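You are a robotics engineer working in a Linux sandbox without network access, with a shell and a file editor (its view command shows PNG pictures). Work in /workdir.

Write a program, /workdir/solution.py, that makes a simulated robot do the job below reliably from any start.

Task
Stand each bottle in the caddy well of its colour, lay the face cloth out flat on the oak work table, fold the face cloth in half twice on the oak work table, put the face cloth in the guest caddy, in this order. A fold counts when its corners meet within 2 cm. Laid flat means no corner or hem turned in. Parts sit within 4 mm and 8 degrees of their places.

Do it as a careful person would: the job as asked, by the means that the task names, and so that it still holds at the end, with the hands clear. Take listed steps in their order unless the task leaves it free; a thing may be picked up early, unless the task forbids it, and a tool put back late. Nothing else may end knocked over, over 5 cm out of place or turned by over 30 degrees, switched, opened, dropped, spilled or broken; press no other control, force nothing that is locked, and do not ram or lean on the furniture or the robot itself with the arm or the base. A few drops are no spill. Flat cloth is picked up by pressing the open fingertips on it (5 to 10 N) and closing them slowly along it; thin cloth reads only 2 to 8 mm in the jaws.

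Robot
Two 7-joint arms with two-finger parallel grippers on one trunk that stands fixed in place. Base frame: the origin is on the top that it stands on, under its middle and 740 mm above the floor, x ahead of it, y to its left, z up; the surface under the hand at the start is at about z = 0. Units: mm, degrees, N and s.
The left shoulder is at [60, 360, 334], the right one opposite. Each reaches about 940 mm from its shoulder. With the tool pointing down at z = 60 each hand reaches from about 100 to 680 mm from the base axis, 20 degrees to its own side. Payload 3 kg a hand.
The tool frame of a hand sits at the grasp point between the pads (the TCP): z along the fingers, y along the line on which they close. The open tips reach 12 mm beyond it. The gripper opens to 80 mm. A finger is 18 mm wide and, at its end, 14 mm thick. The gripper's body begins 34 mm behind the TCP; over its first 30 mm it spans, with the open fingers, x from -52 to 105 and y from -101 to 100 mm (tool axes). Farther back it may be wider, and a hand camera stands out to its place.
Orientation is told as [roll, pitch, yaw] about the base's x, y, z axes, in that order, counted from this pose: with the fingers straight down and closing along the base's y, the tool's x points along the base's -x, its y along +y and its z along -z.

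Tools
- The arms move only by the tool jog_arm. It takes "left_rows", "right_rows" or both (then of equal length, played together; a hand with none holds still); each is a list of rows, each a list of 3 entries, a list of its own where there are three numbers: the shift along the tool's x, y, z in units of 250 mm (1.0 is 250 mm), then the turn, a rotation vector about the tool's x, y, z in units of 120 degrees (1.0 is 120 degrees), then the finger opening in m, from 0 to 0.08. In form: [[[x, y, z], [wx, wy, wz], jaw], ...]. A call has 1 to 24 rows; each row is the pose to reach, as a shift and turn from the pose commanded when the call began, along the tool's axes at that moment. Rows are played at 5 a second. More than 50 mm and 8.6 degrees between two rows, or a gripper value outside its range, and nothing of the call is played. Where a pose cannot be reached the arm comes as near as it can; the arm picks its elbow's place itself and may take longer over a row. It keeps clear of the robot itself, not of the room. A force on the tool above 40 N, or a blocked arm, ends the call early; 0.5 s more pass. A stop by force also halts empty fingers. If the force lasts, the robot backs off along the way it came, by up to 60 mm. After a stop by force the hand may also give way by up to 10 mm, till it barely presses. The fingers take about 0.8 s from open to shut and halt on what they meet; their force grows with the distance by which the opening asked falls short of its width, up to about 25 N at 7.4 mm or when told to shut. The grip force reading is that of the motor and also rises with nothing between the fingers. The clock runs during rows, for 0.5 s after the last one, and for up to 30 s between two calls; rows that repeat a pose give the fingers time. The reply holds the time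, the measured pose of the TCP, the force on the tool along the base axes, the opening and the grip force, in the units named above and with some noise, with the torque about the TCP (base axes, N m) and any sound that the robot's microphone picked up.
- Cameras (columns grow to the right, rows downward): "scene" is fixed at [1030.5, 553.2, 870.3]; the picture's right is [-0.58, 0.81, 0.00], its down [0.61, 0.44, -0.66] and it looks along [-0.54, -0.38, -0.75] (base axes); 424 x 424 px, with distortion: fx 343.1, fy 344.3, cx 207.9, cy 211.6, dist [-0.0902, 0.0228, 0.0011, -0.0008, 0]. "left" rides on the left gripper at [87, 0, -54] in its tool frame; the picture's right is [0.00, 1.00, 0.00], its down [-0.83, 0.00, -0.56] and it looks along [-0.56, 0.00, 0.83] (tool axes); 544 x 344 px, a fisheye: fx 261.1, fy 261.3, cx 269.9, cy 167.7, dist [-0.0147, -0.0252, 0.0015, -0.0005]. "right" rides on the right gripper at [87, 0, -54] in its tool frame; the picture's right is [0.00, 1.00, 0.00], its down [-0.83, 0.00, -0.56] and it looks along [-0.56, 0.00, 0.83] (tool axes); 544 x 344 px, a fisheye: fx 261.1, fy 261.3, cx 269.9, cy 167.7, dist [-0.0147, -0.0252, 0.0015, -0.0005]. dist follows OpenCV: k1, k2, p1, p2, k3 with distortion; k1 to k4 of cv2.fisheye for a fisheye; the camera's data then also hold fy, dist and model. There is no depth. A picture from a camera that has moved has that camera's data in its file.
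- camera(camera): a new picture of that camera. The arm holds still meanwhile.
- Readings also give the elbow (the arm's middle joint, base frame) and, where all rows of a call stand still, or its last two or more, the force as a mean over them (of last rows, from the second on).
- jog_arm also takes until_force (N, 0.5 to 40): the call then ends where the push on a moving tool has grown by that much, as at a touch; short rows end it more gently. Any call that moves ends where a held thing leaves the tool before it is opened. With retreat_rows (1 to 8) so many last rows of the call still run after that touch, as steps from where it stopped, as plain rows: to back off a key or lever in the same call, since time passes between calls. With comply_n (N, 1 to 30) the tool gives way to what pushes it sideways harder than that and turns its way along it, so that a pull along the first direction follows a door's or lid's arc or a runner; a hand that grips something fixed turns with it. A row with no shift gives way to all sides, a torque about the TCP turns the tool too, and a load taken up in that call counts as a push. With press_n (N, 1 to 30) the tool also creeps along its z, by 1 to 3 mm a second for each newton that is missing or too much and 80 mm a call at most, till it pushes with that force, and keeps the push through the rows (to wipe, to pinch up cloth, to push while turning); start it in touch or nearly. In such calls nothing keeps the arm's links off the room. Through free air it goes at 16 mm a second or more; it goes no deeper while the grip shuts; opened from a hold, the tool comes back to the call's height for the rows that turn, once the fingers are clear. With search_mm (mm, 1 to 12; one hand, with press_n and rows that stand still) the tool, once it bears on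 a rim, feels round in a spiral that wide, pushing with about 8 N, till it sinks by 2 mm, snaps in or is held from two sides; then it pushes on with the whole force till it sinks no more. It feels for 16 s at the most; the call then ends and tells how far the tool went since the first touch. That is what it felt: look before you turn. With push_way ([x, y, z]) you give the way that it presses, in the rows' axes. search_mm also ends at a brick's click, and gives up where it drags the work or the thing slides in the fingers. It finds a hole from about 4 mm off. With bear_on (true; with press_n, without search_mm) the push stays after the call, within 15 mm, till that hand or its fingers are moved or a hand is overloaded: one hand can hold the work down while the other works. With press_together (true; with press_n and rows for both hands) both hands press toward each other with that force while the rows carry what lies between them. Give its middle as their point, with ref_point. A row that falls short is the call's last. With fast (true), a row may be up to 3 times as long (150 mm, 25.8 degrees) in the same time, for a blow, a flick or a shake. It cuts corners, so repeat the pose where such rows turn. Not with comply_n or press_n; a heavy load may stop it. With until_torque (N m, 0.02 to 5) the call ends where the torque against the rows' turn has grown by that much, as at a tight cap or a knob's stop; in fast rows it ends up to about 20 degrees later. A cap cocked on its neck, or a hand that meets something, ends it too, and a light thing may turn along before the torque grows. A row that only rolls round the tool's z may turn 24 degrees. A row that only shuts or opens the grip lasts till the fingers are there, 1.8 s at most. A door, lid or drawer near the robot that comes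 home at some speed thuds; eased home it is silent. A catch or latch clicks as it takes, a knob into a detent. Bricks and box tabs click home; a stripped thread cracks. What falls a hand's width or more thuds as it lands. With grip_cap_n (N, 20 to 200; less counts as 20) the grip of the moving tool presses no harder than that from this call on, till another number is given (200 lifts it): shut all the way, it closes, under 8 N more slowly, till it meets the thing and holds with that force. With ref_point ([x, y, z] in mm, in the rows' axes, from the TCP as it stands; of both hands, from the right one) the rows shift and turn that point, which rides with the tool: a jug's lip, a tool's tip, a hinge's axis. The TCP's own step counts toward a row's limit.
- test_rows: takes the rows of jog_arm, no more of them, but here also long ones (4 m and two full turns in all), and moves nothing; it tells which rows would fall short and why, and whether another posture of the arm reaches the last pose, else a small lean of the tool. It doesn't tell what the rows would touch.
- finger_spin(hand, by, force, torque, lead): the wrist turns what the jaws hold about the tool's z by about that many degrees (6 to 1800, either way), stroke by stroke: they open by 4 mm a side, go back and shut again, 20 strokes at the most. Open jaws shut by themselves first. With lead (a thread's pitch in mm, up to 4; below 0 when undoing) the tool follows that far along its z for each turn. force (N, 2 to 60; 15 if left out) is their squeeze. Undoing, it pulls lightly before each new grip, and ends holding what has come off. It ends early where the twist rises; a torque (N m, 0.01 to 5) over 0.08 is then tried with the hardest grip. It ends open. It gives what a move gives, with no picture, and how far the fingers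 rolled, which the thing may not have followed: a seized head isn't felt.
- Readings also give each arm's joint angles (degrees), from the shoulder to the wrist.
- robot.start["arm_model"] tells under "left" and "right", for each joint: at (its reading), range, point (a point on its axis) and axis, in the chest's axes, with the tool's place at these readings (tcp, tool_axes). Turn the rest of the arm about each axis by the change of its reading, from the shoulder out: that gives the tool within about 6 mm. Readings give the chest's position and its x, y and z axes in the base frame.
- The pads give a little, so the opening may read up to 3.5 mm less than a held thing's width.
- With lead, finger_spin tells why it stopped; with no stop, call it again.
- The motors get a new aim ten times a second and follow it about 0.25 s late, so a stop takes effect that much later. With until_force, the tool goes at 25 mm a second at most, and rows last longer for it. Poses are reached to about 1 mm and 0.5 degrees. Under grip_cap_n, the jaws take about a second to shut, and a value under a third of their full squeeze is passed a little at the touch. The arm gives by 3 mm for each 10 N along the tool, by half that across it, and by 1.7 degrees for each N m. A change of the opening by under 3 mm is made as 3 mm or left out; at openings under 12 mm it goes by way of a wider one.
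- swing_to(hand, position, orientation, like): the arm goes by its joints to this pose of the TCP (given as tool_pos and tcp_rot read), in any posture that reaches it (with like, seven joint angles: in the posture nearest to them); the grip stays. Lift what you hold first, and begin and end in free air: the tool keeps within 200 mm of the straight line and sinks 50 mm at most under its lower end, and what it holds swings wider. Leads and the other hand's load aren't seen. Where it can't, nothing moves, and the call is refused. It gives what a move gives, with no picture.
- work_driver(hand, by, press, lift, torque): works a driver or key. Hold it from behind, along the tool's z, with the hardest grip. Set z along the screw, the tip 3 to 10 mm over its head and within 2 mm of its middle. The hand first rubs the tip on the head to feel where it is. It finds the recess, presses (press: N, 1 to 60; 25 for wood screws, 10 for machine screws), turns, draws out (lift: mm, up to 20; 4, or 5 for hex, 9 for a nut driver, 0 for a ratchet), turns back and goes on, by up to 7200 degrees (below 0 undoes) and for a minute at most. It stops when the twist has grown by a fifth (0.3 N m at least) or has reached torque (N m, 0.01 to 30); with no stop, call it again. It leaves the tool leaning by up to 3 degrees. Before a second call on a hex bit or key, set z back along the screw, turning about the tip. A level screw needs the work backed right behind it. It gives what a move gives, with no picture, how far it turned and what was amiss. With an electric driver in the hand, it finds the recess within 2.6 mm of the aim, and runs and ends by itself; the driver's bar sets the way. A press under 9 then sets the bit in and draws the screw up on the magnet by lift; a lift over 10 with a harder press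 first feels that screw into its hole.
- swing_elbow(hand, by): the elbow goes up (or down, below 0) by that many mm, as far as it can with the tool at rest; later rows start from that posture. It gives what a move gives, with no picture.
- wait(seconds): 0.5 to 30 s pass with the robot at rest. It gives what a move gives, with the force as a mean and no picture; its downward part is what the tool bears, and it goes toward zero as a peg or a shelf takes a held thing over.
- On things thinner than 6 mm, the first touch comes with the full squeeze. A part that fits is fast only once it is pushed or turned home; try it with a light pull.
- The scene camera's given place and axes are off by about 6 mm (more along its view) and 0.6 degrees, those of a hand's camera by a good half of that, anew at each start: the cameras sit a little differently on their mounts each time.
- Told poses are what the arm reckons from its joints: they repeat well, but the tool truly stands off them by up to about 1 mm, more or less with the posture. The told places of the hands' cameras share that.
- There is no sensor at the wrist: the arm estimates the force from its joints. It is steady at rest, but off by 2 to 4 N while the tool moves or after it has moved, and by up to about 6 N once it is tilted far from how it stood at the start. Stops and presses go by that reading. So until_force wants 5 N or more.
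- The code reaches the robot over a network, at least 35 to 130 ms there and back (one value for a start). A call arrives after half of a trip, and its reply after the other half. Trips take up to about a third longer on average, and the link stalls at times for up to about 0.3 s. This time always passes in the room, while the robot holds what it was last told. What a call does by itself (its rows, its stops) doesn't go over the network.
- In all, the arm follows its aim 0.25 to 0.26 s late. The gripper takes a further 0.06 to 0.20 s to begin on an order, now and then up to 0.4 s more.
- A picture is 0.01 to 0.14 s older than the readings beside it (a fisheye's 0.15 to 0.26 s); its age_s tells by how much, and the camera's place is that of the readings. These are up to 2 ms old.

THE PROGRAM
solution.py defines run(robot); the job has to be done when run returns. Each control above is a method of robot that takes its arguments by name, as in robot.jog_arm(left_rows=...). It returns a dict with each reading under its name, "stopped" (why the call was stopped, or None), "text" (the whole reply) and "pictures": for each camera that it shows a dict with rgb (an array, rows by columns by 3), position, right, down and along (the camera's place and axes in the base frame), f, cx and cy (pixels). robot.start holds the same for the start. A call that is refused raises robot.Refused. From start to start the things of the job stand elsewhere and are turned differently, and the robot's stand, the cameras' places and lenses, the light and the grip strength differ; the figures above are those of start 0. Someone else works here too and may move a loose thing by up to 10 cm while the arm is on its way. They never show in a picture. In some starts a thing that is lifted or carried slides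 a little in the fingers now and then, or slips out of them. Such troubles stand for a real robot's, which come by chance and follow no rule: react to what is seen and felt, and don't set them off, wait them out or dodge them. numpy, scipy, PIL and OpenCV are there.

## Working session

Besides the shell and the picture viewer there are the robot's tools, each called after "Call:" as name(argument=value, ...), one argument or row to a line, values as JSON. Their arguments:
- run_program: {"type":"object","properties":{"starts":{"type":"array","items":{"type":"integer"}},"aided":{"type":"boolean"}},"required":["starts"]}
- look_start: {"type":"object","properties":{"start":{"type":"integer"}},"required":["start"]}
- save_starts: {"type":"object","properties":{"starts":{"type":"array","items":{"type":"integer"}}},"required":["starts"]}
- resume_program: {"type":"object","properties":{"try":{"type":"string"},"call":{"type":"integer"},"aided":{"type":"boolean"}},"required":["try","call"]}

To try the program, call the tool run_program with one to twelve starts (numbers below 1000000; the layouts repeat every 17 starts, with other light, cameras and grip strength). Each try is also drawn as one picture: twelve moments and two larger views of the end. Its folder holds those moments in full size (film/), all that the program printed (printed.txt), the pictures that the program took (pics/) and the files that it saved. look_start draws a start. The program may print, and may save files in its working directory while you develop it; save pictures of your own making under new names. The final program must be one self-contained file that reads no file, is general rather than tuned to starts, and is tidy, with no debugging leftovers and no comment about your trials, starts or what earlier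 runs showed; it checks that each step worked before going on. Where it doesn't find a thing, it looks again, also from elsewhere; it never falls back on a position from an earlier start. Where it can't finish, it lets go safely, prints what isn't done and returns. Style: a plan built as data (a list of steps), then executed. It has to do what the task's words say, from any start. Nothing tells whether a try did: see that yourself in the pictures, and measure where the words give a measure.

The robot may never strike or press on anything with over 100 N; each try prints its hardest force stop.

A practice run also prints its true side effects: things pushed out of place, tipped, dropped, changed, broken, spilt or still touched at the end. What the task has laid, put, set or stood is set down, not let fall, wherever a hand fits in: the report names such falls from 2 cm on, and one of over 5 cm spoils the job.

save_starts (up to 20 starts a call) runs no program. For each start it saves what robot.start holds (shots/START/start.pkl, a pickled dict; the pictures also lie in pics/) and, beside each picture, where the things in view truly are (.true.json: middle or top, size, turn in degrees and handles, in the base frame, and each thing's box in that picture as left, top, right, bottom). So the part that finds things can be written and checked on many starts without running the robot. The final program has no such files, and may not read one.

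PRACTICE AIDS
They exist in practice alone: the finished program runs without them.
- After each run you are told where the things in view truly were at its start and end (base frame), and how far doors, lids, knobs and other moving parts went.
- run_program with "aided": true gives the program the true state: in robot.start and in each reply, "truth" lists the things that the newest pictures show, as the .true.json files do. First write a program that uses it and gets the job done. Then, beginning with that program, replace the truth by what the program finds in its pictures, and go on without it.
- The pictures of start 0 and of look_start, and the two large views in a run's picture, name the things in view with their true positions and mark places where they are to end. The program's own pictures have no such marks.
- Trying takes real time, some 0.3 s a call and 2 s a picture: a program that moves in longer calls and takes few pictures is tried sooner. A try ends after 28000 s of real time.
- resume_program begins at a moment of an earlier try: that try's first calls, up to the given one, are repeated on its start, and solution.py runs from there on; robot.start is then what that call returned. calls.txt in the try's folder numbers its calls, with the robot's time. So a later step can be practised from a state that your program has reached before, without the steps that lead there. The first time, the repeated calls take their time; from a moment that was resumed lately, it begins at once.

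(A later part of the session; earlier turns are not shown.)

```bash
cd /workdir; ls; wc -l src/*.py; cat dev/final.py; cat dev/mk.sh
```

```text
__pycache__
dev
pics
runs
shots
solution.py
src
src_020
src_bak_036
src_bak_038
src_old
start0
  131 src/10_head.py
  123 src/20_view.py
  148 src/30_caddy.py
  180 src/40_bottle.py
  122 src/50_cloth.py
  134 src/60_rig.py
  258 src/70_job.py
  341 src/80_clothwork.py
   57 src/90_plan.py
 1494 total
"""Build the final program: the sources without the logging lines."""
import glob, re, ast, sys
text = ''.join(open(f).read() for f in sorted(glob.glob('/workdir/src/*.py')))
text = re.sub(r'(?m)^\s*?(note|gaps|peek)\(.*\n', '', text) if False else ''.join(l for l in text.splitlines(True) if not re.match(r'\s*(note|gaps|peek)\(', l))
text = re.sub(r'ok = (self\.survey\(\d+\)\.is_rectangle\(.*\))\n\s+return ok\n', r'return \1\n', text)
text = re.sub(r'ok = (self\.survey\(\d+\)\.is_rectangle\(.*\))\n\s+return ok and', r'return \1 and', text)
ast.parse(text)
open(sys.argv[1] if len(sys.argv) > 1 else '/workdir/solution.py', 'w').write(text)
#!/bin/bash
cd /workdir; { cat src/*.py dev/hook.py; for n in "$@"; do cat dev/$n.py; done; } > solution.py; python3 -m py_compile solution.py
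```

```bash
cd /workdir; cat src/40_bottle.py
```

```text
# ---------------------------------------------------------------- the bottles

@dataclass
class Bottle:
    colour: str
    foot: np.ndarray        # the middle of its bottom
    axis: np.ndarray        # from the bottom toward the cap

    @property
    def shape(self):
        """Height of the body, whole height and the cap's radius."""
        return BOTTLE_SHAPES.get(self.colour, TALL_BOTTLE)

    @property
    def upright(self):
        return self.axis[2] > 0.9

    @property
    def middle(self):
        return self.foot + self.axis * self.shape[1] / 2

    def skin(self):
        """Rings of points round its bottom, waist, shoulder and cap."""
        body, height, cap = self.shape
        side = unit(np.cross(self.axis, (1.0, 0.0, 0.0) if self.upright else UP))
        ring = circle(16) @ [side, np.cross(self.axis, side)]
        levels = ((0.0, BOTTLE_RADIUS), (body / 2, BOTTLE_RADIUS), (body, BOTTLE_RADIUS), (height, cap))
        return np.concatenate([self.foot + h * self.axis + radius * ring for h, radius in levels])

    def freedom(self):
        """The ways in which a loose bottle may differ from this one.

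        Each is a shift of the foot, a change of the axis and the usual size of that move.
        """
        still, half = np.zeros(3), self.shape[1] / 2
        moves = [((1, 0, 0), still, 8.0), ((0, 1, 0), still, 8.0), (UP, still, 4.0 if self.upright else 10.0)]
        if not self.upright:
            side = unit(np.cross(UP, self.axis))
            moves += [(-half * side, side, 0.4), (-half * UP, UP, 0.08)]
        return moves

    def moved(self, moves, amounts):
        shifts, leans, _ = (np.array(column, float) for column in zip(*moves))
        return Bottle(self.colour, self.foot + amounts @ shifts, unit(self.axis + amounts @ leans))

    def tool_pitch(self):
        """For a bottle in the tool's axes: the pitch of the tool at which it is upright."""
        return math.degrees(math.atan2(self.axis[0], -self.axis[2]))

    def reversed(self):
        return Bottle(self.colour, self.foot + self.axis * self.shape[1], -self.axis)

    def in_tool(self, p):
        return Bottle(self.colour, axes(p).T @ (self.foot - p[:3]), axes(p).T @ self.axis)

    def in_room(self, p):
        return Bottle(self.colour, p[:3] + axes(p) @ self.foot, axes(p) @ self.axis)


def bottle_likeness(view, evidence, shape, feet, axis):
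    """For each foot position: how well the colour fills a bottle's outline and stops at it."""
    body, height, cap = shape
    sight = feet + axis * height / 2 - view.origin
    side = np.cross(sight, axis)
    side /= np.linalg.norm(side, axis=-1, keepdims=True) + 1e-9
    away = np.cross(axis, side)

    def mean(spots):
        spots = np.array(spots, float)
        points = feet[:, None] + spots[:, :1] * axis + spots[:, 1:2] * side[:, None] + spots[:, 2:] * away[:, None]
        return view.at(evidence, points).mean(1)

    low = mean([(4, -9, -9), (3, 0, -12.5), (4, 9, -9), (7, 0, -13)])
    waist = mean([(body * h, s, 0) for h in (0.3, 0.55, 0.85) for s in (-11, 11)])
    high = mean([(h, s, a) for h, a in ((body + 3, -10), (height - 8, -8), (height - 3, 0), (height - 3, 6)) for s in (-6, 6)])
    beside = mean([(h, s, 0) for h in (5, body / 2, body) for s in (-19, 19)] + [(height - 4, s * (cap + 4), 0) for s in (-1, 1)])
    beyond = mean([(h, s, a) for h, a in ((-4, -19), (-10, -27), (height + 4, 15), (height + 10, 22)) for s in (-5, 5)])
    return 0.35 * low + 0.2 * waist + 0.45 * high - 0.5 * beside - 0.5 * beyond


def find_bottle(view, colour, caddy, area=TABLE_AREA, cell=5.0):
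    """The likeliest bottle of a colour within an area, with its score: one on the table, one on a thing, one lying."""
    evidence = view.evidence(colour)
    places = Grid(area, cell).xy.reshape(-1, 2)
    shape = BOTTLE_SHAPES.get(colour, TALL_BOTTLE)
    near_colour = cv2.dilate(evidence, np.ones((25, 25)))
    standing, standing_high = ([(UP, z + shape[1] / 2)] for z in (3.0, 26.0))
    lying = [(at_height(way, 0.0), z) for way in circle(24) for z in (16.0, 38.0)]
    found = []
    for postures, handicap in ((standing, 0.0), (standing_high, 0.1), (lying, 0.12)):
        best = (0.0, None)
        for axis, z in postures:
            middles = at_height(places, z)
            feet = middles[view.at(near_colour, middles) > 0.5] - axis * shape[1] / 2
            if len(feet):
                score = bottle_likeness(view, evidence, shape, feet, axis) - handicap - 0.3 * caddy.on_well_block(feet[:, :2])
                if score.max() > best[0]:
                    best = (score.max(), Bottle(colour, feet[score.argmax()], axis))
        found.append(best)
    return found


def examine_bottle(view, rough, caddy):
    """Locate a bottle closely in a picture from nearby. Returns the share of its outline that was found, and the bottle."""
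    x, y = rough.middle[:2]
    fits = [(0.0, 0.0, None)]
    for score, guess in find_bottle(view, rough.colour, caddy, (x - 130, x + 130, y - 130, y + 130), 3.0):
        if score > 0.3:
            for trial in [guess] if guess.upright else [guess, guess.reversed()]:
                found, bottle = fit_bottle(view, trial, trial.freedom(), (12, 7, 4, 2.5))
                fits.append((found + 0.2 * score, found, bottle))
    return max(fits, key=lambda fit: fit[0])[1:]


def rim_points(bottle, eye):
    """Points on the edges of a bottle that show from `eye`: height on the axis, radius, outward way, is a rim."""
    body, height, cap = bottle.shape
    to_eye = eye - bottle.foot
    eye_height = to_eye @ bottle.axis
    flat = to_eye - eye_height * bottle.axis
    toward = unit(flat)
    side = np.cross(bottle.axis, toward)
    limb = math.acos(min(BOTTLE_RADIUS / max(length(flat), 1e-6), 1.0))
    full = np.linspace(0, 2 * np.pi, 28, endpoint=False)
    marks = [(0.0, BOTTLE_RADIUS, a, 1) for a in (full if eye_height < 0 else np.linspace(-0.85, 0.85, 16) * limb)]
    marks += [(h, BOTTLE_RADIUS, a, 0) for h in np.linspace(4, body - 4, 12) for a in (-limb, limb)]
    marks += [(height, cap, a, 1) for a in (full if eye_height > height else np.linspace(-1.2, 1.2, 12))]
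    if not bottle.upright:
        marks += [(h, cap, a, 0) for h in np.linspace(height - 9, height - 2, 6) for a in (-limb, limb)]
    heights, radii, angles, rims = np.array(marks).T
    return heights, radii, np.outer(np.cos(angles), toward) + np.outer(np.sin(angles), side), rims > 0


def fit_bottle(view, bottle, moves, spans=(7, 4, 2.5), above=-99.0):
    """Fit a bottle's outline, from a height upward, to the edges in a picture.

    Returns the share of the outline that was found, and the bottle.
    """
    sizes = np.array([move[2] for move in moves])
    amounts, found = np.zeros(len(moves)), 0.0
    for span in spans:
        guess = bottle.moved(moves, amounts)
        heights, radii, outward, rims = rim_points(guess, view.origin)
        around = outward * radii[:, None]
        points = guess.foot + np.outer(heights, guess.axis) + around
        pixels = view.project(points)
        tangent = view.project(points + np.where(rims[:, None], np.cross(guess.axis, outward), guess.axis)) - pixels
        normal = tangent[:, ::-1] * [1, -1] / np.linalg.norm(tangent, axis=1, keepdims=True)
        steps = np.arange(-span, span + 0.01, 0.5)
        profiles = sample(view.rgb, pixels[:, None] + normal[:, None] * steps[:, None]) + 1
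        slope = np.gradient(profiles ** 1.5, axis=1) / (3 * profiles.mean((1, 2), keepdims=True))
        change = np.linalg.norm(slope - 0.6 * slope.mean(2, keepdims=True), axis=2)
        index, strength = steepest(change * np.exp(-0.5 * (steps / span) ** 2))
        visible = (sample(view.clear, pixels) > 0.9) & (points[:, 2] > above)
        used = visible & (strength > 0.06)
        if used.sum() < 12:
            return 0.0, guess
        edges = pixels + normal * (steps[0] + 0.5 * index)[:, None]

        def misfit(trial_amounts):
            trial = bottle.moved(moves, trial_amounts)
            off = ((view.project(trial.foot + np.outer(heights, trial.axis) + around) - edges) * normal).sum(1)
            return np.concatenate([span / 3 * np.arctan(off[used] * 3 / span), 2 * trial_amounts / sizes])

        fit = least_squares(misfit, amounts)
        amounts, found = fit.x, (np.abs(fit.fun[:used.sum()]) < 0.9).sum() / visible.sum()
    return found, bottle.moved(moves, amounts)


def fit_held_bottle(view, tool, held, pushed):
    """A gripped bottle in the tool's axes, by the picture. Its weight makes it slide between the pads; a push swings it."""
    ahead, closing, _ = axes(tool).T
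    guess, still = held.in_room(tool), np.zeros(3)
    moves = [(-length(held.foot) * ahead, ahead, 0.3) if pushed else (UP, still, 8.0), (closing, still, 1.0)]
    starts = [guess.moved(moves, np.array([amount, 0])) for amount in (np.linspace(-0.4, 0.4, 9) if pushed else (0, -6, -12))]
    found, bottle = max((fit_bottle(view, start, moves) for start in starts), key=lambda fit: fit[0])
    note("held", held.colour, found, bottle.in_tool(tool).foot - held.foot, bottle.in_tool(tool).tool_pitch())
    return bottle.in_tool(tool) if found > 0.7 else held
```

```bash
cd /workdir; cat src/70_job.py
```

```text
# ---------------------------------------------------------------- the job: caddy and bottles

OVERVIEW = pose((450, -20), 330, 0, 17)
CADDY_LOOKOUTS = [pose((420, -350), 300, 0, 20), pose((470, -200), 340, 0, 25), pose((470, -480), 340, 0, 25)]
BOTTLE_LOOKOUTS = [("right", pose((400, 190), 270, 90, 0)), ("left", pose((420, 420), 260, 0, 15)),
                   ("right", pose((450, -350), 300, 0, 25)), ("right", pose((360, -80), 300, 0, 34)),
                   ("left", pose((560, 330), 300, 0, 20)), ("right", pose((560, -200), 300, 90, 20))]
GRIP_HEIGHT, HOVER, CARRY = 56.0, 122.0, 155.0
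ERECTING_PITCH = -22.0      # a lying bottle gripped at this pitch can be stood up with the hand clear of the table


class BottleWork:
    def __init__(self, rig):
        self.rig = rig
        self.caddy = None
        self.loose = {}         # the bottles outside the caddy, as last seen
        self.stood = []
        self.overview = None
        self.laid_at = np.full(2, np.inf)

    def find_the_caddy(self):
        """Find the caddy; its wells also serve to correct the right camera's mount."""
        rig = self.rig
        for lookout in CADDY_LOOKOUTS:
            rig.travel({"right": lookout, "left": PARK["left"]}, 200, jaw=80)
            first = rig.look("right")
            caddy = find_caddy(first)
            if not caddy:
                continue
            views = [first]
            for out, left, z, yaw, pitch in ((0, 0, 150, -60, 20), (15, 0, 135, 0, 0), (0, -10, 150, 90, 20), (0, 60, 125, 90, 0)):
                rig.travel({"right": pose(caddy.point(out, left), z, caddy.yaw + yaw, pitch)})
                views.append(rig.look("right"))
            result = calibrate(views, caddy)
            if result:
                rig.mount["right"], self.caddy = result
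                note("calib", *result)
                return
        raise Failure("the caddy was not found")

    def follow_caddy(self):
        """Look whether the caddy still stands where it stood. Returns the picture."""
        for lookout in CADDY_LOOKOUTS:
            view = self.rig.look_from("right", lookout)
            caddy = find_caddy(view, self.caddy)
            if caddy:
                note("caddy", caddy.middle - self.caddy.middle, caddy.yaw)
                if length(caddy.middle - self.caddy.middle) > 3 or abs(caddy.yaw - self.caddy.yaw) > 2:
                    self.caddy = Caddy(caddy.middle, caddy.yaw, self.caddy.colours)
                return view
        raise Failure("the caddy was not found again")

    def look_for_bottles(self):
        """Look round until each bottle that is still to be stood has been seen."""
        wanted = [colour for colour in HUES if colour not in self.stood and colour not in self.loose]
        best = {colour: (0.0, None) for colour in wanted}
        for hand, lookout in [("right", OVERVIEW)] + BOTTLE_LOOKOUTS:
            view = self.rig.look_from(hand, lookout)
            if lookout is OVERVIEW:
                self.overview = view
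            for colour in wanted:
                found = find_bottle(view, colour, self.caddy)
                note("survey", colour, [(round(s, 2), b and b.middle[:2].round()) for s, b in found])
                best[colour] = max(best[colour], *found, key=lambda candidate: candidate[0])
            if all(score > 0.45 for score, _ in best.values()):
                break
        self.loose.update({colour: bottle for colour, (score, bottle) in best.items() if score > 0.25})
        if not self.loose:
            raise Failure("not found: the " + " and the ".join(wanted) + " bottle")

    def grips(self, bottle, obstacles):
        """Ways to grip a bottle within reach and clear of the obstacles, as (merit, hand, pose), best first."""
        if bottle.upright:
            point = at_height(bottle.foot[:2], max(GRIP_HEIGHT, bottle.foot[2] + 48))
            turns = (0, -20, 20, -40, 40, -65, 65, -90)
            options = [(abs(turn) / 30, "right", self.caddy.yaw + 90 + turn, 0) for turn in turns]
            options += [(4 + abs(turn) / 30 + pitch / 8, hand, azimuth(hand, point) + turn, pitch)
                        for hand in HANDS for turn in turns for pitch in (0, 10, 20, 30)]
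        else:
            point = bottle.foot + bottle.axis * min(bottle.shape[0] - 2, 48)
            point[2] = max(point[2], BOTTLE_RADIUS) + 2
            yaw = bearing(-bottle.axis)
            options = [(9 + pitch / 8 + 3 * (hand == "left"), hand, yaw + turn, pitch)
                       for hand in HANDS for turn in (0, 180) for pitch in (0, 20, 35)]
            if length(bottle.middle[:2] - self.laid_at) < 50:
                options.append((3, "right", yaw, ERECTING_PITCH))
        ranked = []
        for cost, hand, yaw, pitch in options:
            grip = pose(point, point[2], yaw, pitch)
            room = hand_room(grip, 52, obstacles)
            if room > 0 and reaches(hand, grip, at_level(grip, CARRY)):
                ranked.append((min(room, 7) - cost, hand, grip))
        return sorted(ranked, key=lambda option: -option[0])

    def obstacles(self, colour):
        others = [bottle for bottle in self.loose.values() if bottle.colour != colour]
        others += [self.seated(other) for other in self.stood]
        return np.concatenate([np.zeros((0, 3))] + [bottle.skin() for bottle in others])

    def seated(self, colour):
        return Bottle(colour, at_height(self.caddy.well(colour), CADDY_FLOOR), UP)

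    def easiest_bottle(self):
        merits = {}
        for colour, bottle in self.loose.items():
            for merit, _, grip in self.grips(bottle, self.obstacles(colour))[:1]:
                merits[colour] = merit - length(grip[:2] - SHOULDER["right"][:2]) / 40
        if not merits:
            self.loose.clear()
            raise Setback("no bottle is within reach")
        return max(merits, key=merits.get)

    def pick_bottle(self, colour):
        """Look closely at a bottle and grip it. Returns the hand, and the bottle in its tool's axes."""
        rig = self.rig
        bottle, sure, hand, hover, choice = self.loose.pop(colour), False, None, None, 0
        for _ in range(6):
            options = self.grips(bottle, self.obstacles(colour))
            options = [option for option in options if option[1] == hand] or options
            if not options:
                self.loose[colour] = bottle
                raise Setback(f"the {colour} bottle is out of reach")
            grip = options[0][2]
            if sure and options[0][1] == hand and length(grip[:2] - hover[:2]) < 15:
                break
            _, hand, hover = options[choice % len(options)]
            rig.make_way_for(hand)
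            rig.travel({hand: at_level(hover, HOVER)}, HOVER + 10, jaw=52)
            found, seen = examine_bottle(rig.look(hand), bottle, self.caddy)
            note("hover", colour, hand, hover[3:], found, seen and seen.middle, seen and seen.axis)
            if not seen:
                raise Setback(f"the {colour} bottle is not where it was seen")
            confirmed = choice > 0 and length(seen.foot - bottle.foot) < 7 and seen.axis @ bottle.axis > 0.95
            bottle, sure = seen, found > (0.5 if confirmed else 0.75)
            choice = 0 if sure else choice + 3
        else:
            raise Setback(f"the {colour} bottle is hard to make out")
        rig.move({hand: [at_level(grip, HOVER), raised(grip, 40)]})
        if not rig.touch(hand, grip, force=9):
            rig.settle(hand, grip, 0.5)
        here = rig.pose(hand)
        if here[2] < grip[2] + 6:
            rig.grip([hand], 0)
        if not 22 < rig.width(hand) < 31:
            rig.grip([hand], 52)
            rig.move({hand: at_level(here, HOVER)})
            raise Setback(f"the {colour} bottle was missed")
        held = bottle.in_tool(here)
        held.foot[1] = 0.0
        held.axis = unit([held.axis[0], 0.0, held.axis[2]])
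        if abs(grip[4] - ERECTING_PITCH) < 1:
            held = Bottle(colour, at_height(bottle.foot[:2], BOTTLE_RADIUS), at_height(heading(grip[5] + 180), 0.0)).in_tool(here)
        return hand, held

    def free_places(self):
        """Places on the table beside the caddy, those with most bare oak round them first."""
        grid = Grid((300.0, 720.0, -300.0, 400.0), 6.0)
        bare = cv2.blur(self.overview.at(self.overview.evidence("oak"), at_height(grid.xy, 0.0)), (3, 3)) > 0.5
        bare &= (grid.xy - self.caddy.middle) @ heading(self.caddy.yaw + 90) > CADDY_HALF_WIDTH
        for bottle in self.loose.values():
            bare &= np.linalg.norm(grid.xy - bottle.middle[:2], axis=2) > 40
        specks = cv2.morphologyEx((~bare).astype(np.uint8), cv2.MORPH_OPEN, np.ones((7, 7)))
        room = cv2.distanceTransform(np.pad(1 - specks, 1), cv2.DIST_L2, 5)[1:-1, 1:-1] * grid.cell
        merit = np.minimum(room, 115) - 0.05 * np.linalg.norm(grid.xy - (560, 50), axis=2)
        return grid.xy.reshape(-1, 2)[np.argsort(-merit.ravel())]

    def set_down(self, hand, held):
        """Put a bottle on a free place for a better grip: upright if this grip allows it, else lying."""
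        rig, here = self.rig, self.rig.pose(hand)
        upright = -30 < held.tool_pitch() < 75
        for place in self.free_places():
            away = azimuth(hand, place)
            if upright:
                goal = pose(place, 0.0, away + (165 if held.tool_pitch() > 45 else 0), held.tool_pitch())
            else:
                goal = pose(place, 0.0, away - 15 + here[5] - bearing(held.in_room(here).axis), here[4])
            goal[2] = -held.in_room(goal).skin()[:, 2].min()
            if reaches(hand, goal, at_level(goal, CARRY)) and reaches("right", pose(place, CARRY + 20), pose(place, 10.0)):
                break
        note("set down", held.colour, goal)
        rig.move({hand: [at_level(here, CARRY), at_level(goal, CARRY), raised(goal, 14)]})
        rig.touch(hand, raised(goal, -10), 6, step=3)
        here = rig.pose(hand)
        rig.grip([hand], 52)
        back = here - np.concatenate([60 * axes(here)[:, 2], np.zeros(3)])
        rig.move({hand: [back, at_level(back, CARRY), pose(back, CARRY, here[5])]})
        self.loose[held.colour] = held.in_room(here)
        self.laid_at = place

    def look_at_held(self, held, pushed):
        """Take a picture of the bottle in the right hand and correct `held` by it. Returns the picture."""
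        view = self.rig.look("right")
        fitted = fit_held_bottle(view, self.rig.pose("right"), held, pushed)
        held.foot, held.axis = fitted.foot, fitted.axis
        return view

    def seat_bottle(self, held):
        """Stand a bottle that the right hand holds in its well. False if it still holds it."""
        rig, colour, yaw = self.rig, held.colour, self.caddy.yaw + 90
        rig.travel({"right": pose(self.caddy.well(colour) + 40 * heading(yaw), CARRY, yaw)}, CARRY)
        view = self.look_at_held(held, pushed=False)
        traced = trace_well(view, self.caddy.well(colour), slack=12.0)
        note("well", colour, traced and traced[0] - self.caddy.well(colour))
        if not (traced and self.caddy.shows_label(view, colour)):
            return False
        self.caddy.middle = self.caddy.middle + traced[0] - self.caddy.well(colour)
        foot = held.in_room(pose((0, 0), 0, yaw)).foot
        over = pose(self.caddy.well(colour) - foot[:2], WELL_TOP + 9 - foot[2], yaw)
        floor = CADDY_FLOOR - foot[2]
        rig.move({"right": [at_level(over, CARRY), over]}, rest=2)
        rig.settle("right", over, 0.25)
        rig.touch("right", at_level(over, floor - 4), 7, step=3)
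        note("down", rig.pose("right")[2] - floor)
        if rig.pose("right")[2] > floor + 12:
            rig.play({"right": [(rig.pose("right"), 0)] * 24}, press_n=8, search_mm=3)
            note("search", rig.pose("right")[:2] - over[:2], rig.pose("right")[2] - floor)
            if rig.pose("right")[2] > floor + 5:
                rig.move({"right": at_level(rig.pose("right"), CARRY)}, rest=2)
                self.look_at_held(held, pushed=True)
                return False
        rig.grip(["right"], 42)
        rig.move({"right": raised(rig.pose("right"), 70)}, rest=2)
        if not self.stands_in_well(rig.look("right"), colour):
            raise Setback(f"the {colour} bottle is not in its well")
        self.stood.append(colour)
        return True

    def stands_in_well(self, view, colour):
        bottle = self.seated(colour)
        found, fitted = fit_bottle(view, bottle, bottle.freedom()[:2], above=WELL_TOP + 4)
        cap = np.concatenate([bottle.skin()[-16:] - h * UP for h in (5.0, 10.0, 15.0)])
        coloured = view.at(view.evidence(colour), cap).mean()
        note("stands", colour, found, fitted.foot - bottle.foot, coloured)
        return coloured > (0.15 if found > 0.75 and length(fitted.foot - bottle.foot) < 5 else 0.7)

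    def stand_a_bottle(self):
        """Stand the easiest of the loose bottles in its well, or put it where it can be gripped for that."""
        if len(self.loose) + len(self.stood) < len(HUES):
            self.look_for_bottles()
        hand, held = self.pick_bottle(self.easiest_bottle())
        for_the_well = hand == "right" and abs(held.tool_pitch()) < 4
        if for_the_well and self.seat_bottle(held):
            return
        self.set_down(hand, held)
        if for_the_well:
            self.follow_caddy()

    def look_over_wells(self):
        view = self.follow_caddy()
        self.stood = [colour for colour in self.stood if self.stands_in_well(view, colour)]

    def found_caddy(self):
        return self.caddy is not None

    def have_stood(self, count):
        return len(self.stood) >= count
```

```bash
cd /workdir; cat src/90_plan.py; cat src/60_rig.py; cat dev/hook.py; cat dev/geo.py
```

```text
# ---------------------------------------------------------------- the plan

@dataclass
class Step:
    name: str
    action: Callable
    holds: Callable         # looks whether the step's result holds
    tries: int


def make_plan(rig):
    bottles = BottleWork(rig)
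    cloth = ClothWork(rig, bottles)
    count = len(HUES)
    return [
        Step("find the caddy", bottles.find_the_caddy, bottles.found_caddy, 3),
        *(Step(f"stand bottle {n} of {count} in its well", bottles.stand_a_bottle, partial(bottles.have_stood, n), 24)
          for n in range(1, count + 1)),
        Step("look over the wells", bottles.look_over_wells, partial(bottles.have_stood, count), 4),
        Step("find the cloth", cloth.survey, cloth.found, 4),
        Step("lay the cloth out flat", cloth.spread, cloth.lies_flat, 24),
        Step("fold the cloth in half", cloth.fold_once, cloth.is_halved, 5),
        Step("fold it in half again", cloth.fold_again, cloth.is_quartered, 7),
        Step("slide it beside the caddy", cloth.slide_to_caddy, cloth.is_beside_caddy, 5),
        Step("put it in the caddy", cloth.stow, cloth.is_in_caddy, 4),
        Step("take the hands clear", rig.park, rig.parked, 3),
    ]


def run(robot):
    """Work through the plan. Where a step's result doesn't hold, go on from the last result that still does."""
    rig = Rig(robot)
    plan, done = make_plan(rig), 0
    try:
        while done < len(plan):
            step = plan[done]
            if not step.tries:
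                raise Failure(f"no success with: {step.name}")
            step.tries -= 1
            try:
                step.action()
            except Setback as setback:
                print(f"{step.name}: {setback}")
                note("SETBACK", step.name, setback)
                rig.let_go()
            if step.holds():
                done += 1
                continue
            note("AGAIN", step.name)
            while done and not plan[done - 1].holds():
                done -= 1
        print("The job is done.")
    except (Failure, Setback, robot.Refused) as trouble:
        rig.let_go()
        print(f"Stopped: {trouble}. Not done: " + "; ".join(step.name for step in plan[done:]) + ".")


# ---------------------------------------------------------------- the robot

PARK = {"left": pose((330, 600), 330), "right": pose((430, -470), 300, 60)}


class Rig:
    """The robot, driven by poses in the base frame."""

    def __init__(self, robot):
        self.robot = robot
        self.state = dict(robot.start)
        self.jaw = {hand: 80.0 for hand in HANDS}
        self.mount = {hand: np.zeros(6) for hand in HANDS}
        self.gains = {hand: oak_gains(robot.start["pictures"][hand]["rgb"]) for hand in HANDS}

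    def call(self, control, **arguments):
        reply = getattr(self.robot, control)(**arguments)
        self.state.update(reply)
        return reply

    def pose(self, hand):
        return np.array([*self.state[hand + "_tool_pos"], *self.state[hand + "_tcp_rot"]], float)

    def width(self, hand):
        return self.state[hand + "_width"]

    def look(self, hand):
        picture = self.call("camera", camera=hand)["pictures"][hand]
        return View(picture, self.mount[hand], self.gains[hand], self.width(hand))

    def play(self, tracks, **options):
        """Play lists of (pose, opening), one per hand. False if the robot stopped or fell short."""
        for first in range(0, len(next(iter(tracks.values()))), 24):
            rows = {}
            for hand, track in tracks.items():
                here = self.pose(hand)
                back = axes(here).T
                rows[hand + "_rows"] = [
                    [(back @ (p[:3] - here[:3]) / 250).tolist(),
                     (Rotation.from_matrix(back @ axes(p)).as_rotvec(degrees=True) / 120).tolist(),
                     min(max(float(jaw), 0.0), 80.0) / 1000] for p, jaw in track[first:first + 24]]
                self.jaw[hand] = track[first:first + 24][-1][1]
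            reply = self.call("jog_arm", **rows, **options)
            if "left the tool" in (reply["stopped"] or "") and "press_n" not in options:
                raise Setback("it slipped out of the fingers")
            if reply["stopped"] or "out of reach" in reply["text"]:
                return False
        return True

    def _tracks(self, goals, jaw=None, step=42.0, rest=0):
        """Rows for each named hand along straight lines through a pose or a list of poses."""
        legs = {hand: [self._unwound(hand, p) for p in (self.pose(hand), *np.atleast_2d(goal))] for hand, goal in goals.items()}
        tracks = {hand: [] for hand in goals}
        for k in range(1, len(next(iter(legs.values())))):
            changes = [way[k] - way[k - 1] for way in legs.values()]
            count = max(1, *(math.ceil(max(length(c[:3]) / step, length(c[3:]) / 7.6)) for c in changes))
            for hand, way in legs.items():
                opening = self.jaw[hand] if jaw is None else jaw
                tracks[hand] += [(self._skirt(hand, p), opening) for p in np.linspace(way[k - 1], way[k], count + 1)[1:]]
        return {hand: track + track[-1:] * rest for hand, track in tracks.items()}

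    @staticmethod
    def _unwound(hand, p):
        """The same pose with its yaw counted the way that the wrist can turn."""
        return np.array([*p[:5], azimuth(hand, p) + WRIST_MIDDLE[hand] + wrist_turn(hand, p)])

    @staticmethod
    def _skirt(hand, p):
        """Bend a path outward where it would pass too near the arm's own base."""
        p = p.copy()
        outward = unit(p[:2] - SHOULDER[hand][:2])
        while stretch(hand, p) < STRETCH[0] - 8:
            p[:2] += outward
        return p

    def move(self, goals, jaw=None, step=42.0, rest=0, **options):
        if not self.play(self._tracks(goals, jaw, step, rest), **options):
            raise Setback("a hand was stopped on its way")

    def travel(self, goals, clearance=0.0, jaw=None, rest=2):
        """Go to poses over whatever stands lower than the TCP height `clearance`."""
        ways = {}
        for hand, goal in goals.items():
            here = self.pose(hand)
            if length(goal[:2] - here[:2]) < 25:
                ways[hand] = np.linspace(here, goal, 4)[1:] if len(goals) > 1 else [goal]
            else:
                ways[hand] = [raised(here, max(clearance - here[2], 0)), raised(goal, max(clearance - goal[2], 0)), goal]
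        self.move(ways, jaw=jaw, rest=rest)

    def settle(self, hand, goal, within=0.3):
        """Take out what is left of a small position error."""
        for _ in range(3):
            if length(self.pose(hand)[:3] - goal[:3]) <= within:
                return
            self.move({hand: goal}, rest=2)

    def grip(self, hands, opening):
        self.play({hand: [(self.pose(hand), opening)] * 3 for hand in hands})

    def touch(self, hand, goal, force=6.0, step=5.0):
        """Move gently toward a pose; True if something stopped the hand."""
        return not self.play(self._tracks({hand: goal}, step=step), until_force=force)

    def let_go(self):
        """Lower whatever the hands still hold until it is borne, open the fingers and lift the hands."""
        for hand in HANDS:
            if self.jaw[hand] == 0:
                if self.width(hand) > 2 and self.pose(hand)[2] > 20:
                    with suppress(Setback):
                        self.touch(hand, at_level(self.pose(hand), 20.0))
                self.grip([hand], 52)
        for hand in HANDS:
            if self.pose(hand)[2] < 140:
                with suppress(Setback):
                    self.move({hand: at_level(self.pose(hand), 150.0)})

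    def park(self, hands=HANDS):
        for hand in hands:
            if not self.parked([hand]):
                self.travel({hand: PARK[hand]}, 180, rest=0)

    def parked(self, hands=HANDS):
        return all(length(self.pose(hand)[:3] - PARK[hand][:3]) < 20 for hand in hands)

    def make_way_for(self, hand):
        self.park([other for other in HANDS if other != hand])

    def look_from(self, hand, lookout):
        self.make_way_for(hand)
        self.travel({hand: lookout}, 200, jaw=80)
        return self.look(hand)


import pickle as _pk, time as _tm
np.set_printoptions(precision=2, suppress=True, linewidth=200)
_T0 = _tm.time()
_NAMES = dict(orange='after sun', blue='bath foam', green='hand wash', pink='bath salts', purple='shampoo')
_LOG = open('log.txt', 'w')
_RIG = [None]; _N = [0]; _C = [0]
def truth(name):
    out = {}
    for t in _RIG[0].state.get('truth') or []:
        if t['name'] == name: out.update(t)
    return out
def note(*a):
    r = _RIG[0]
    extra = ''
    for x in a:
        if isinstance(x, str) and x in _NAMES:
            t = truth(_NAMES[x] + ' bottle')
            if t: extra = f"TRUE {t['centre'][:2]} {t['foot_top_z'][0]} tilt {t['tilt']}"
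        if isinstance(x, str) and x == 'cloth':
            t = truth('face cloth')
            if t: extra = f"TRUE {[[int(v) for v in c] for c in t['own_corners']]} top {t['top_z']} open {t['lies_open']}"
    print(f"[{r.state['t']:.0f}s w{_tm.time() - _T0:.0f} c{_C[0]} p{_N[0]}]", *[round(float(x), 2) if isinstance(x, (float, np.floating)) else x for x in a], extra, file=_LOG, flush=True)
_init, _call = Rig.__init__, Rig.call
def _init2(self, robot):
    _RIG[0] = self; _init(self, robot)
def _call2(self, control, **k):
    rep = _call(self, control, **k); _C[0] += 1
    if control == 'camera':
        _N[0] += 1
        cam = k['camera']; pic = dict(rep['pictures'][cam])
        if cam != 'scene': pic.update(opening=self.width(cam), mount=self.mount[cam], gains=self.gains[cam], pose=self.pose(cam), hand=cam)
        _pk.dump((pic, rep.get('truth')), open(f'p{_N[0]:03d}.pkl', 'wb'))
        cv2.imwrite(f'my_p{_N[0]:03d}.png', pic['rgb'][:, :, ::-1])
    odd = [l for l in rep['text'].split('\n') if not l.startswith(('left_', 'right_', 't:', 'chest', 'left j', 'right j')) and 'changed by as much as was asked' not in l and 'stops so far' not in l and l.strip()]
    if odd and control != 'camera': note('!', control, [o[:230] for o in odd])
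    return rep
Rig.__init__, Rig.call = _init2, _call2

import os
START = int(os.getcwd().split('start')[-1].split('_')[0]) if 'start' in os.getcwd() else 0
def gaps(tag, *a):
    t = truth('face cloth')
    if not t: return note(tag, *a)
    c = np.array(t['own_corners'], float); bay = truth('guest caddy').get('top', [0, 0, 0])
    g = [c[1] - c[0], c[2] - c[3]] if tag == 'FOLD1' else list(c[1:] - c[0]) + [round(max(length(p[:2] - q[:2]) for p in c for q in c))]
    note(tag, *g, '|', *a, *(['mid', np.array(t['centre'][:2]) - bay[:2], 'bay', bay[:2], 'top', t['top_z']] if tag == 'STOWED' else []))
_run = run
def run(robot):
    try: _run(robot)
    except Exception as e:
        import traceback; traceback.print_exc(file=_LOG); _LOG.flush(); print('CRASH', repr(e)[:100])
import re,glob,sys,pickle,numpy as np,types
np.set_printoptions(precision=2,suppress=True,linewidth=200)
nums=lambda s:[float(x) for x in re.findall(r'-?\d+\.?\d*(?:e-?\d+)?',s)]
NAMES = dict(orange='after sun', blue='bath foam', green='hand wash', pink='bath salts', purple='shampoo')
def module(*subs):
    src=open('/tmp/f.py').read()
    for a,b in subs:
        assert a in src,a
        src=src.replace(a,b)
    m=types.ModuleType('m'); sys.modules['m']=m; exec(src,m.__dict__); return m
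def cases(*pres):
  out=[]
  for pre in pres:
   for d in sorted(glob.glob(f'/workdir/runs/{pre}_*')):
    last=None
    for l in open(d+'/log.txt'):
        k=int(re.search(r' p(\d+)\]',l).group(1)); l=l.split('] ',1)[1]
        if l.startswith('hover') and 'TRUE' in l and 'None' not in l:
            v=nums(l)
            if len(v)<14: continue
            last=dict(c=l.split()[1],hand=l.split()[2],yaw=v[2],mid=np.array(v[4:7]),true=np.array(v[10:12]),z=v[12],tilt=v[13],start=d.split('start')[-1],hover=f'{d}/p{k:03d}.pkl')
        if l.startswith('held') and last and 'held' not in last: last['held']=f'{d}/p{k:03d}.pkl'; last['shift']=nums(l)[1]
        if l.startswith('down') and last and 'held' in last and 'down' not in last:
            last['down']=nums(l)[0]; out.append(last)
  return out
def view(m,f):
    p,t=pickle.load(open(f,'rb')); return m.View(p,p['mount'],p['gains'],p['opening']),p,t
if __name__=='__main__':
  C=cases('037','021')
  for name,subs in [('base',[]),('lin',[("sample(np.sqrt(view.rgb),","sample(view.rgb / 20,")]),
     ('sq',[("sample(np.sqrt(view.rgb),","sample(view.rgb**1.5 / 300,")])]:
    m=module(*subs); R=[]
    for r in C:
        v,p,t=view(m,r['hover']); h=32 if r['c']=='pink' else 39
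        b=m.Bottle(r['c'],r['mid']-(0,0,h),m.UP); f,b=m.fit_bottle(v,b,b.freedom(),(4,2.5))
        a=np.radians(r['yaw']); X=-np.array([np.cos(a),np.sin(a)])
        R.append((r['c'],(b.foot[:2]-r['true'])@X,b.foot[2]-r['z'],f))
    print(name)
    for c in NAMES:
        s=np.array([x[1:] for x in R if x[0]==c]); print('  ',c,s.mean(0),s.std(0))
```

```bash
cd /workdir; cat src/10_head.py src/20_view.py
```

```text
"""Stand five bottles in their caddy wells, then spread, fold and stow a face cloth.

Units are mm and degrees in the base frame. A pose is [x, y, z, roll, pitch, yaw].
"""
import itertools
import math
from contextlib import suppress
from dataclasses import dataclass
from functools import partial
from typing import Callable

import cv2
import numpy as np
from scipy.optimize import least_squares, linear_sum_assignment
from scipy.spatial.transform import Rotation

HANDS = ("left", "right")
SHOULDER = {"left": np.array([60.0, 360.0, 334.0]), "right": np.array([60.0, -360.0, 334.0])}
STRETCH = (240.0, 700.0)                        # usable distance from shoulder to wrist
ACROSS_TRUNK = 73.0                             # how far an arm may swing toward the other side
WRIST_MIDDLE = {"left": -45.0, "right": 45.0}   # yaw against the arm's direction in the middle of the wrist's range
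TOOL_DOWN = np.diag([-1.0, 1.0, -1.0])
GRIPPER_BODY = np.array([(-52.0, -101.0, -150.0), (105.0, 101.0, -34.0)])      # a box in the tool's axes
UP = np.array([0.0, 0.0, 1.0])
TABLE_AREA = (110.0, 750.0, -640.0, 620.0)      # x and y limits of the searched table top

HUES = {"orange": 28.0, "green": 106.0, "blue": 215.0, "purple": 290.0, "pink": 352.0}
CLOTH_HUE = 172.0
OAK = np.array([1.0, 0.73, 0.46])               # red, green and blue of oak under even light

BOTTLE_RADIUS = 13.7
TALL_BOTTLE = (58.0, 78.0, 10.0)                # height of the body, whole height, radius of the cap
BOTTLE_SHAPES = {"pink": (44.0, 64.0, 10.0)}
WELL_PITCH, WELL_RADIUS, WELL_TOP, CADDY_FLOOR = 44.0, 14.7, 28.0, 5.0
LABEL_BEHIND, BAY_BEHIND = 32.0, 155.0          # from the row of wells to the labels and the cloth bay
CADDY_HALF_WIDTH, CADDY_BEHIND, CADDY_AHEAD = 116.0, 267.0, 28.0
CLOTH_SIDE = 300.0


class Failure(Exception):
    """A step that cannot be done."""


class Setback(Exception):
    """An attempt that went wrong and is worth another."""


# ---------------------------------------------------------------- geometry

def pose(xy, z, yaw=0.0, pitch=0.0, roll=0.0):
    return np.array([xy[0], xy[1], z, roll, pitch, yaw], float)


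def axes(p):
    return Rotation.from_euler("xyz", p[3:], degrees=True).as_matrix() @ TOOL_DOWN


def heading(angle):
    return np.array([math.cos(math.radians(angle)), math.sin(math.radians(angle))])


def bearing(v):
    return math.degrees(math.atan2(v[1], v[0]))


def wrap(angle, period=360.0):
    return (angle + period / 2) % period - period / 2


def length(v):
    return float(np.linalg.norm(v))


def unit(v):
    return np.asarray(v, float) / max(length(v), 1e-9)


def across(v):
    """A level direction turned a quarter to the left."""
    return np.array([-v[1], v[0]])


def circle(count):
    angles = np.linspace(0, 2 * np.pi, count, endpoint=False)
    return np.stack([np.cos(angles), np.sin(angles)], -1)


def at_height(xy, z):
    xy = np.asarray(xy, float)
    return np.concatenate([xy, np.broadcast_to(z, xy.shape[:-1])[..., None]], -1)


def stretch(hand, p):
    """Distance from the shoulder to the wrist's centre at a tool pose."""
    along = axes(p)[:, 2]
    to_shoulder = SHOULDER[hand] - (p[:3] - 207 * along)
    axial = to_shoulder @ along
    return math.hypot(axial, length(to_shoulder - axial * along) - 88)


def azimuth(hand, p):
    return bearing(p[:2] - SHOULDER[hand][:2])


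def wrist_turn(hand, p):
    """How far a pose turns the wrist from the middle of its range."""
    return wrap(p[5] - azimuth(hand, p) - WRIST_MIDDLE[hand])


def reaches(hand, *poses):
    return all(STRETCH[0] <= stretch(hand, p) <= STRETCH[1] and abs(wrist_turn(hand, p)) < 155
               and -np.sign(SHOULDER[hand][1]) * azimuth(hand, p) < ACROSS_TRUNK for p in poses)


def hand_room(p, opening, points):
    """Distance from the fingers and the gripper's body to the nearest of some points."""
    local = (points - p[:3]) @ axes(p)
    fingers = np.array([(-10, -opening / 2 - 20, -34), (10, opening / 2 + 20, 12)])
    return min(np.linalg.norm(local - np.clip(local, *box), axis=1).min(initial=99.0) for box in (fingers, GRIPPER_BODY))


def at_level(p, z):
    return np.array([p[0], p[1], z, *p[3:]])


def shifted(p, by):
    return p + [*by, 0, 0, 0, 0]


def raised(p, by):
    return p + [0, 0, by, 0, 0, 0]


# ---------------------------------------------------------------- pictures

def sample(image, pixels):
    """Interpolated values of an image at an array of pixel positions."""
    flat = pixels.reshape(-1, 2).astype(np.float32)
    rows = np.pad(flat, ((0, -len(flat) % 1024), (0, 0))).reshape(-1, 1024, 2)
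    values = cv2.remap(image, rows[..., 0], rows[..., 1], cv2.INTER_LINEAR)
    return values.reshape(-1, *image.shape[2:])[:len(flat)].reshape(*pixels.shape[:-1], *image.shape[2:])


def ramp(values, low, high):
    return np.clip((values - low) / (high - low), 0.0, 1.0)


def oak_gains(rgb):
    """Channel gains that take a camera's colour cast out, from the oak in a picture."""
    hue, saturation, value = cv2.split(cv2.cvtColor(cv2.blur(rgb, (5, 5)).astype(np.float32), cv2.COLOR_RGB2HSV))
    oak = (hue > 18) & (hue < 45) & (saturation > 0.35) & (value > 70) & (value < 245)
    if oak.sum() < 500:
        return np.ones(3)
    colours = rgb[oak] + 1.0
    return (OAK / np.median(colours / colours[:, :1], axis=0)) ** 0.8


class View:
    """A hand camera's picture. `mount` corrects the camera's told place: a shift and a turn in its own axes."""

    def __init__(self, picture, mount, gains, opening):
        self.picture = picture
        self.focal = np.array([picture["f"], picture["fy"]], float)
        self.middle = np.array([picture["cx"], picture["cy"]], float)
        self.lens = np.array(picture["dist"], float)
        self.remount(mount)
        self.rgb = cv2.GaussianBlur(picture["rgb"].astype(np.float32), (0, 0), 0.7)
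        self.log = np.log(self.rgb + 8)
        balanced = self.rgb * np.asarray(gains, np.float32)
        self.hue, self.saturation, self.value = cv2.split(cv2.cvtColor(balanced, cv2.COLOR_RGB2HSV))
        self.glare = ramp(self.rgb.max(2), 225, 250)
        self.clear = self._clear_of_hand(opening)

    def remount(self, mount):
        told = Rotation.from_matrix([self.picture[k] for k in ("right", "down", "along")]).as_matrix()
        self.origin = np.array(self.picture["position"], float) + told.T @ mount[:3]
        self.frame = Rotation.from_rotvec(mount[3:], degrees=True).as_matrix() @ told

    def _clear_of_hand(self, opening):
        """1 inside the lens's circle where neither the fingers nor the gripper's body show."""
        v, u = np.indices(self.hue.shape)
        u, v = (u - self.middle[0]) / self.focal[0], (v - self.middle[1]) / self.focal[1]
        aside = np.abs(u) - opening / 215
        fingers = (v > 0.24) & (aside > -0.05) & (aside < 0.17 + 1.2 * (v - 0.24))
        return ((np.hypot(u, v) < 1.0) & (v < 0.53 - 0.17 * u * u) & ~fingers).astype(np.float32)

    def _bend(self, angle):
        a2 = np.minimum(angle, 1.35) ** 2
        return 1 + a2 * (self.lens[0] + a2 * (self.lens[1] + a2 * (self.lens[2] + a2 * self.lens[3])))

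    def project(self, points):
        local = (np.asarray(points, float) - self.origin) @ self.frame.T
        aside = np.hypot(local[..., 0], local[..., 1]) + 1e-9
        angle = np.arctan2(aside, local[..., 2])
        return local[..., :2] * (angle * self._bend(angle) / aside)[..., None] * self.focal + self.middle

    def rays(self, pixels):
        flat = (np.asarray(pixels, float) - self.middle) / self.focal
        bent = np.hypot(flat[..., 0], flat[..., 1]) + 1e-9
        angle = bent
        for _ in range(6):
            angle = bent / self._bend(angle)
        return np.concatenate([flat * (np.sin(angle) / bent)[..., None], np.cos(angle)[..., None]], -1) @ self.frame

    def on_level(self, pixels, z):
        rays = self.rays(pixels)
        return self.origin[:2] + rays[..., :2] * ((z - self.origin[2]) / np.minimum(rays[..., 2:], -1e-3))

    def at(self, image, points):
        return sample(image, self.project(points))

    def tinted(self, hue, spread, saturation):
        near = ramp(np.abs(wrap(self.hue - hue)), spread + 5, spread - 5)
        vivid = self.saturation / (saturation * (1 - 0.4 * self.glare))
        return near * ramp(vivid, 0.6, 1.2) * ramp(self.value, 15, 30) * self.clear

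    def evidence(self, colour):
        """How much each pixel looks like a bottle's colour, the cloth or bare oak, from 0 to 1."""
        if colour == "cloth":
            return self.tinted(CLOTH_HUE, 27, 0.17)
        if colour == "oak":
            return self.tinted(34 + 10 * self.glare, 20 + 10 * self.glare, 0.27)
        if colour == "orange":
            warmth = self.log[..., 0] - self.log[..., 2]
            brown = (np.abs(wrap(self.hue - 30)) < 18) & (self.saturation > 0.3) & (self.clear > 0)
            oak = np.percentile(warmth[brown], 60) if brown.any() else 0.8
            return ramp(warmth - oak, 0.2, 0.55) * self.tinted(24 + 8 * self.glare, 16 + 8 * self.glare, 0.4)
        spread, saturation = {"green": (38, 0.28), "blue": (18, 0.33), "purple": (35, 0.22), "pink": (17, 0.22)}[colour]
        return self.tinted(HUES[colour], spread, saturation)


class Grid:
    """A raster on the table: rows run along x, columns along y."""

    def __init__(self, area, cell):
        self.corner, self.cell = np.array([area[0], area[2]], float), cell
        xs, ys = np.arange(area[0], area[1], cell), np.arange(area[2], area[3], cell)
        self.xy = np.stack(np.meshgrid(xs, ys, indexing="ij"), -1)

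    def place(self, pixels):
        return self.corner + np.asarray(pixels, float)[..., ::-1] * self.cell

    def at(self, image, xy):
        return sample(image.astype(np.float32), ((np.asarray(xy, float) - self.corner) / self.cell)[..., ::-1])

    def peak(self, score):
        return self.xy[np.unravel_index(np.argmax(score), score.shape)], float(score.max())


def steepest(profiles):
    """Sub-sample index and size of the largest value in each row."""
    best = np.clip(profiles.argmax(1), 1, profiles.shape[1] - 2)
    before, peak, after = (profiles[np.arange(len(best)), best + k] for k in (-1, 0, 1))
    return best + np.clip(0.5 * (before - after) / np.minimum(before - 2 * peak + after, -1e-9), -1, 1), peak
```

```bash
cd /workdir; python3 dev/final.py; awk 'length>130' solution.py; python3 -m py_compile solution.py; grep -n "note\|gaps\|ok =" solution.py
```

```text
            for out, left, z, yaw, pitch in ((0, 0, 150, -60, 20), (15, 0, 135, 0, 0), (0, -10, 150, 90, 20), (0, 60, 125, 90, 0)):
        return self.survey(15).is_rectangle(154, 154, 13, 20) and self.corners_meet() and self.caddy.local(self.outline.rim)[1].min() > CADDY_HALF_WIDTH
```

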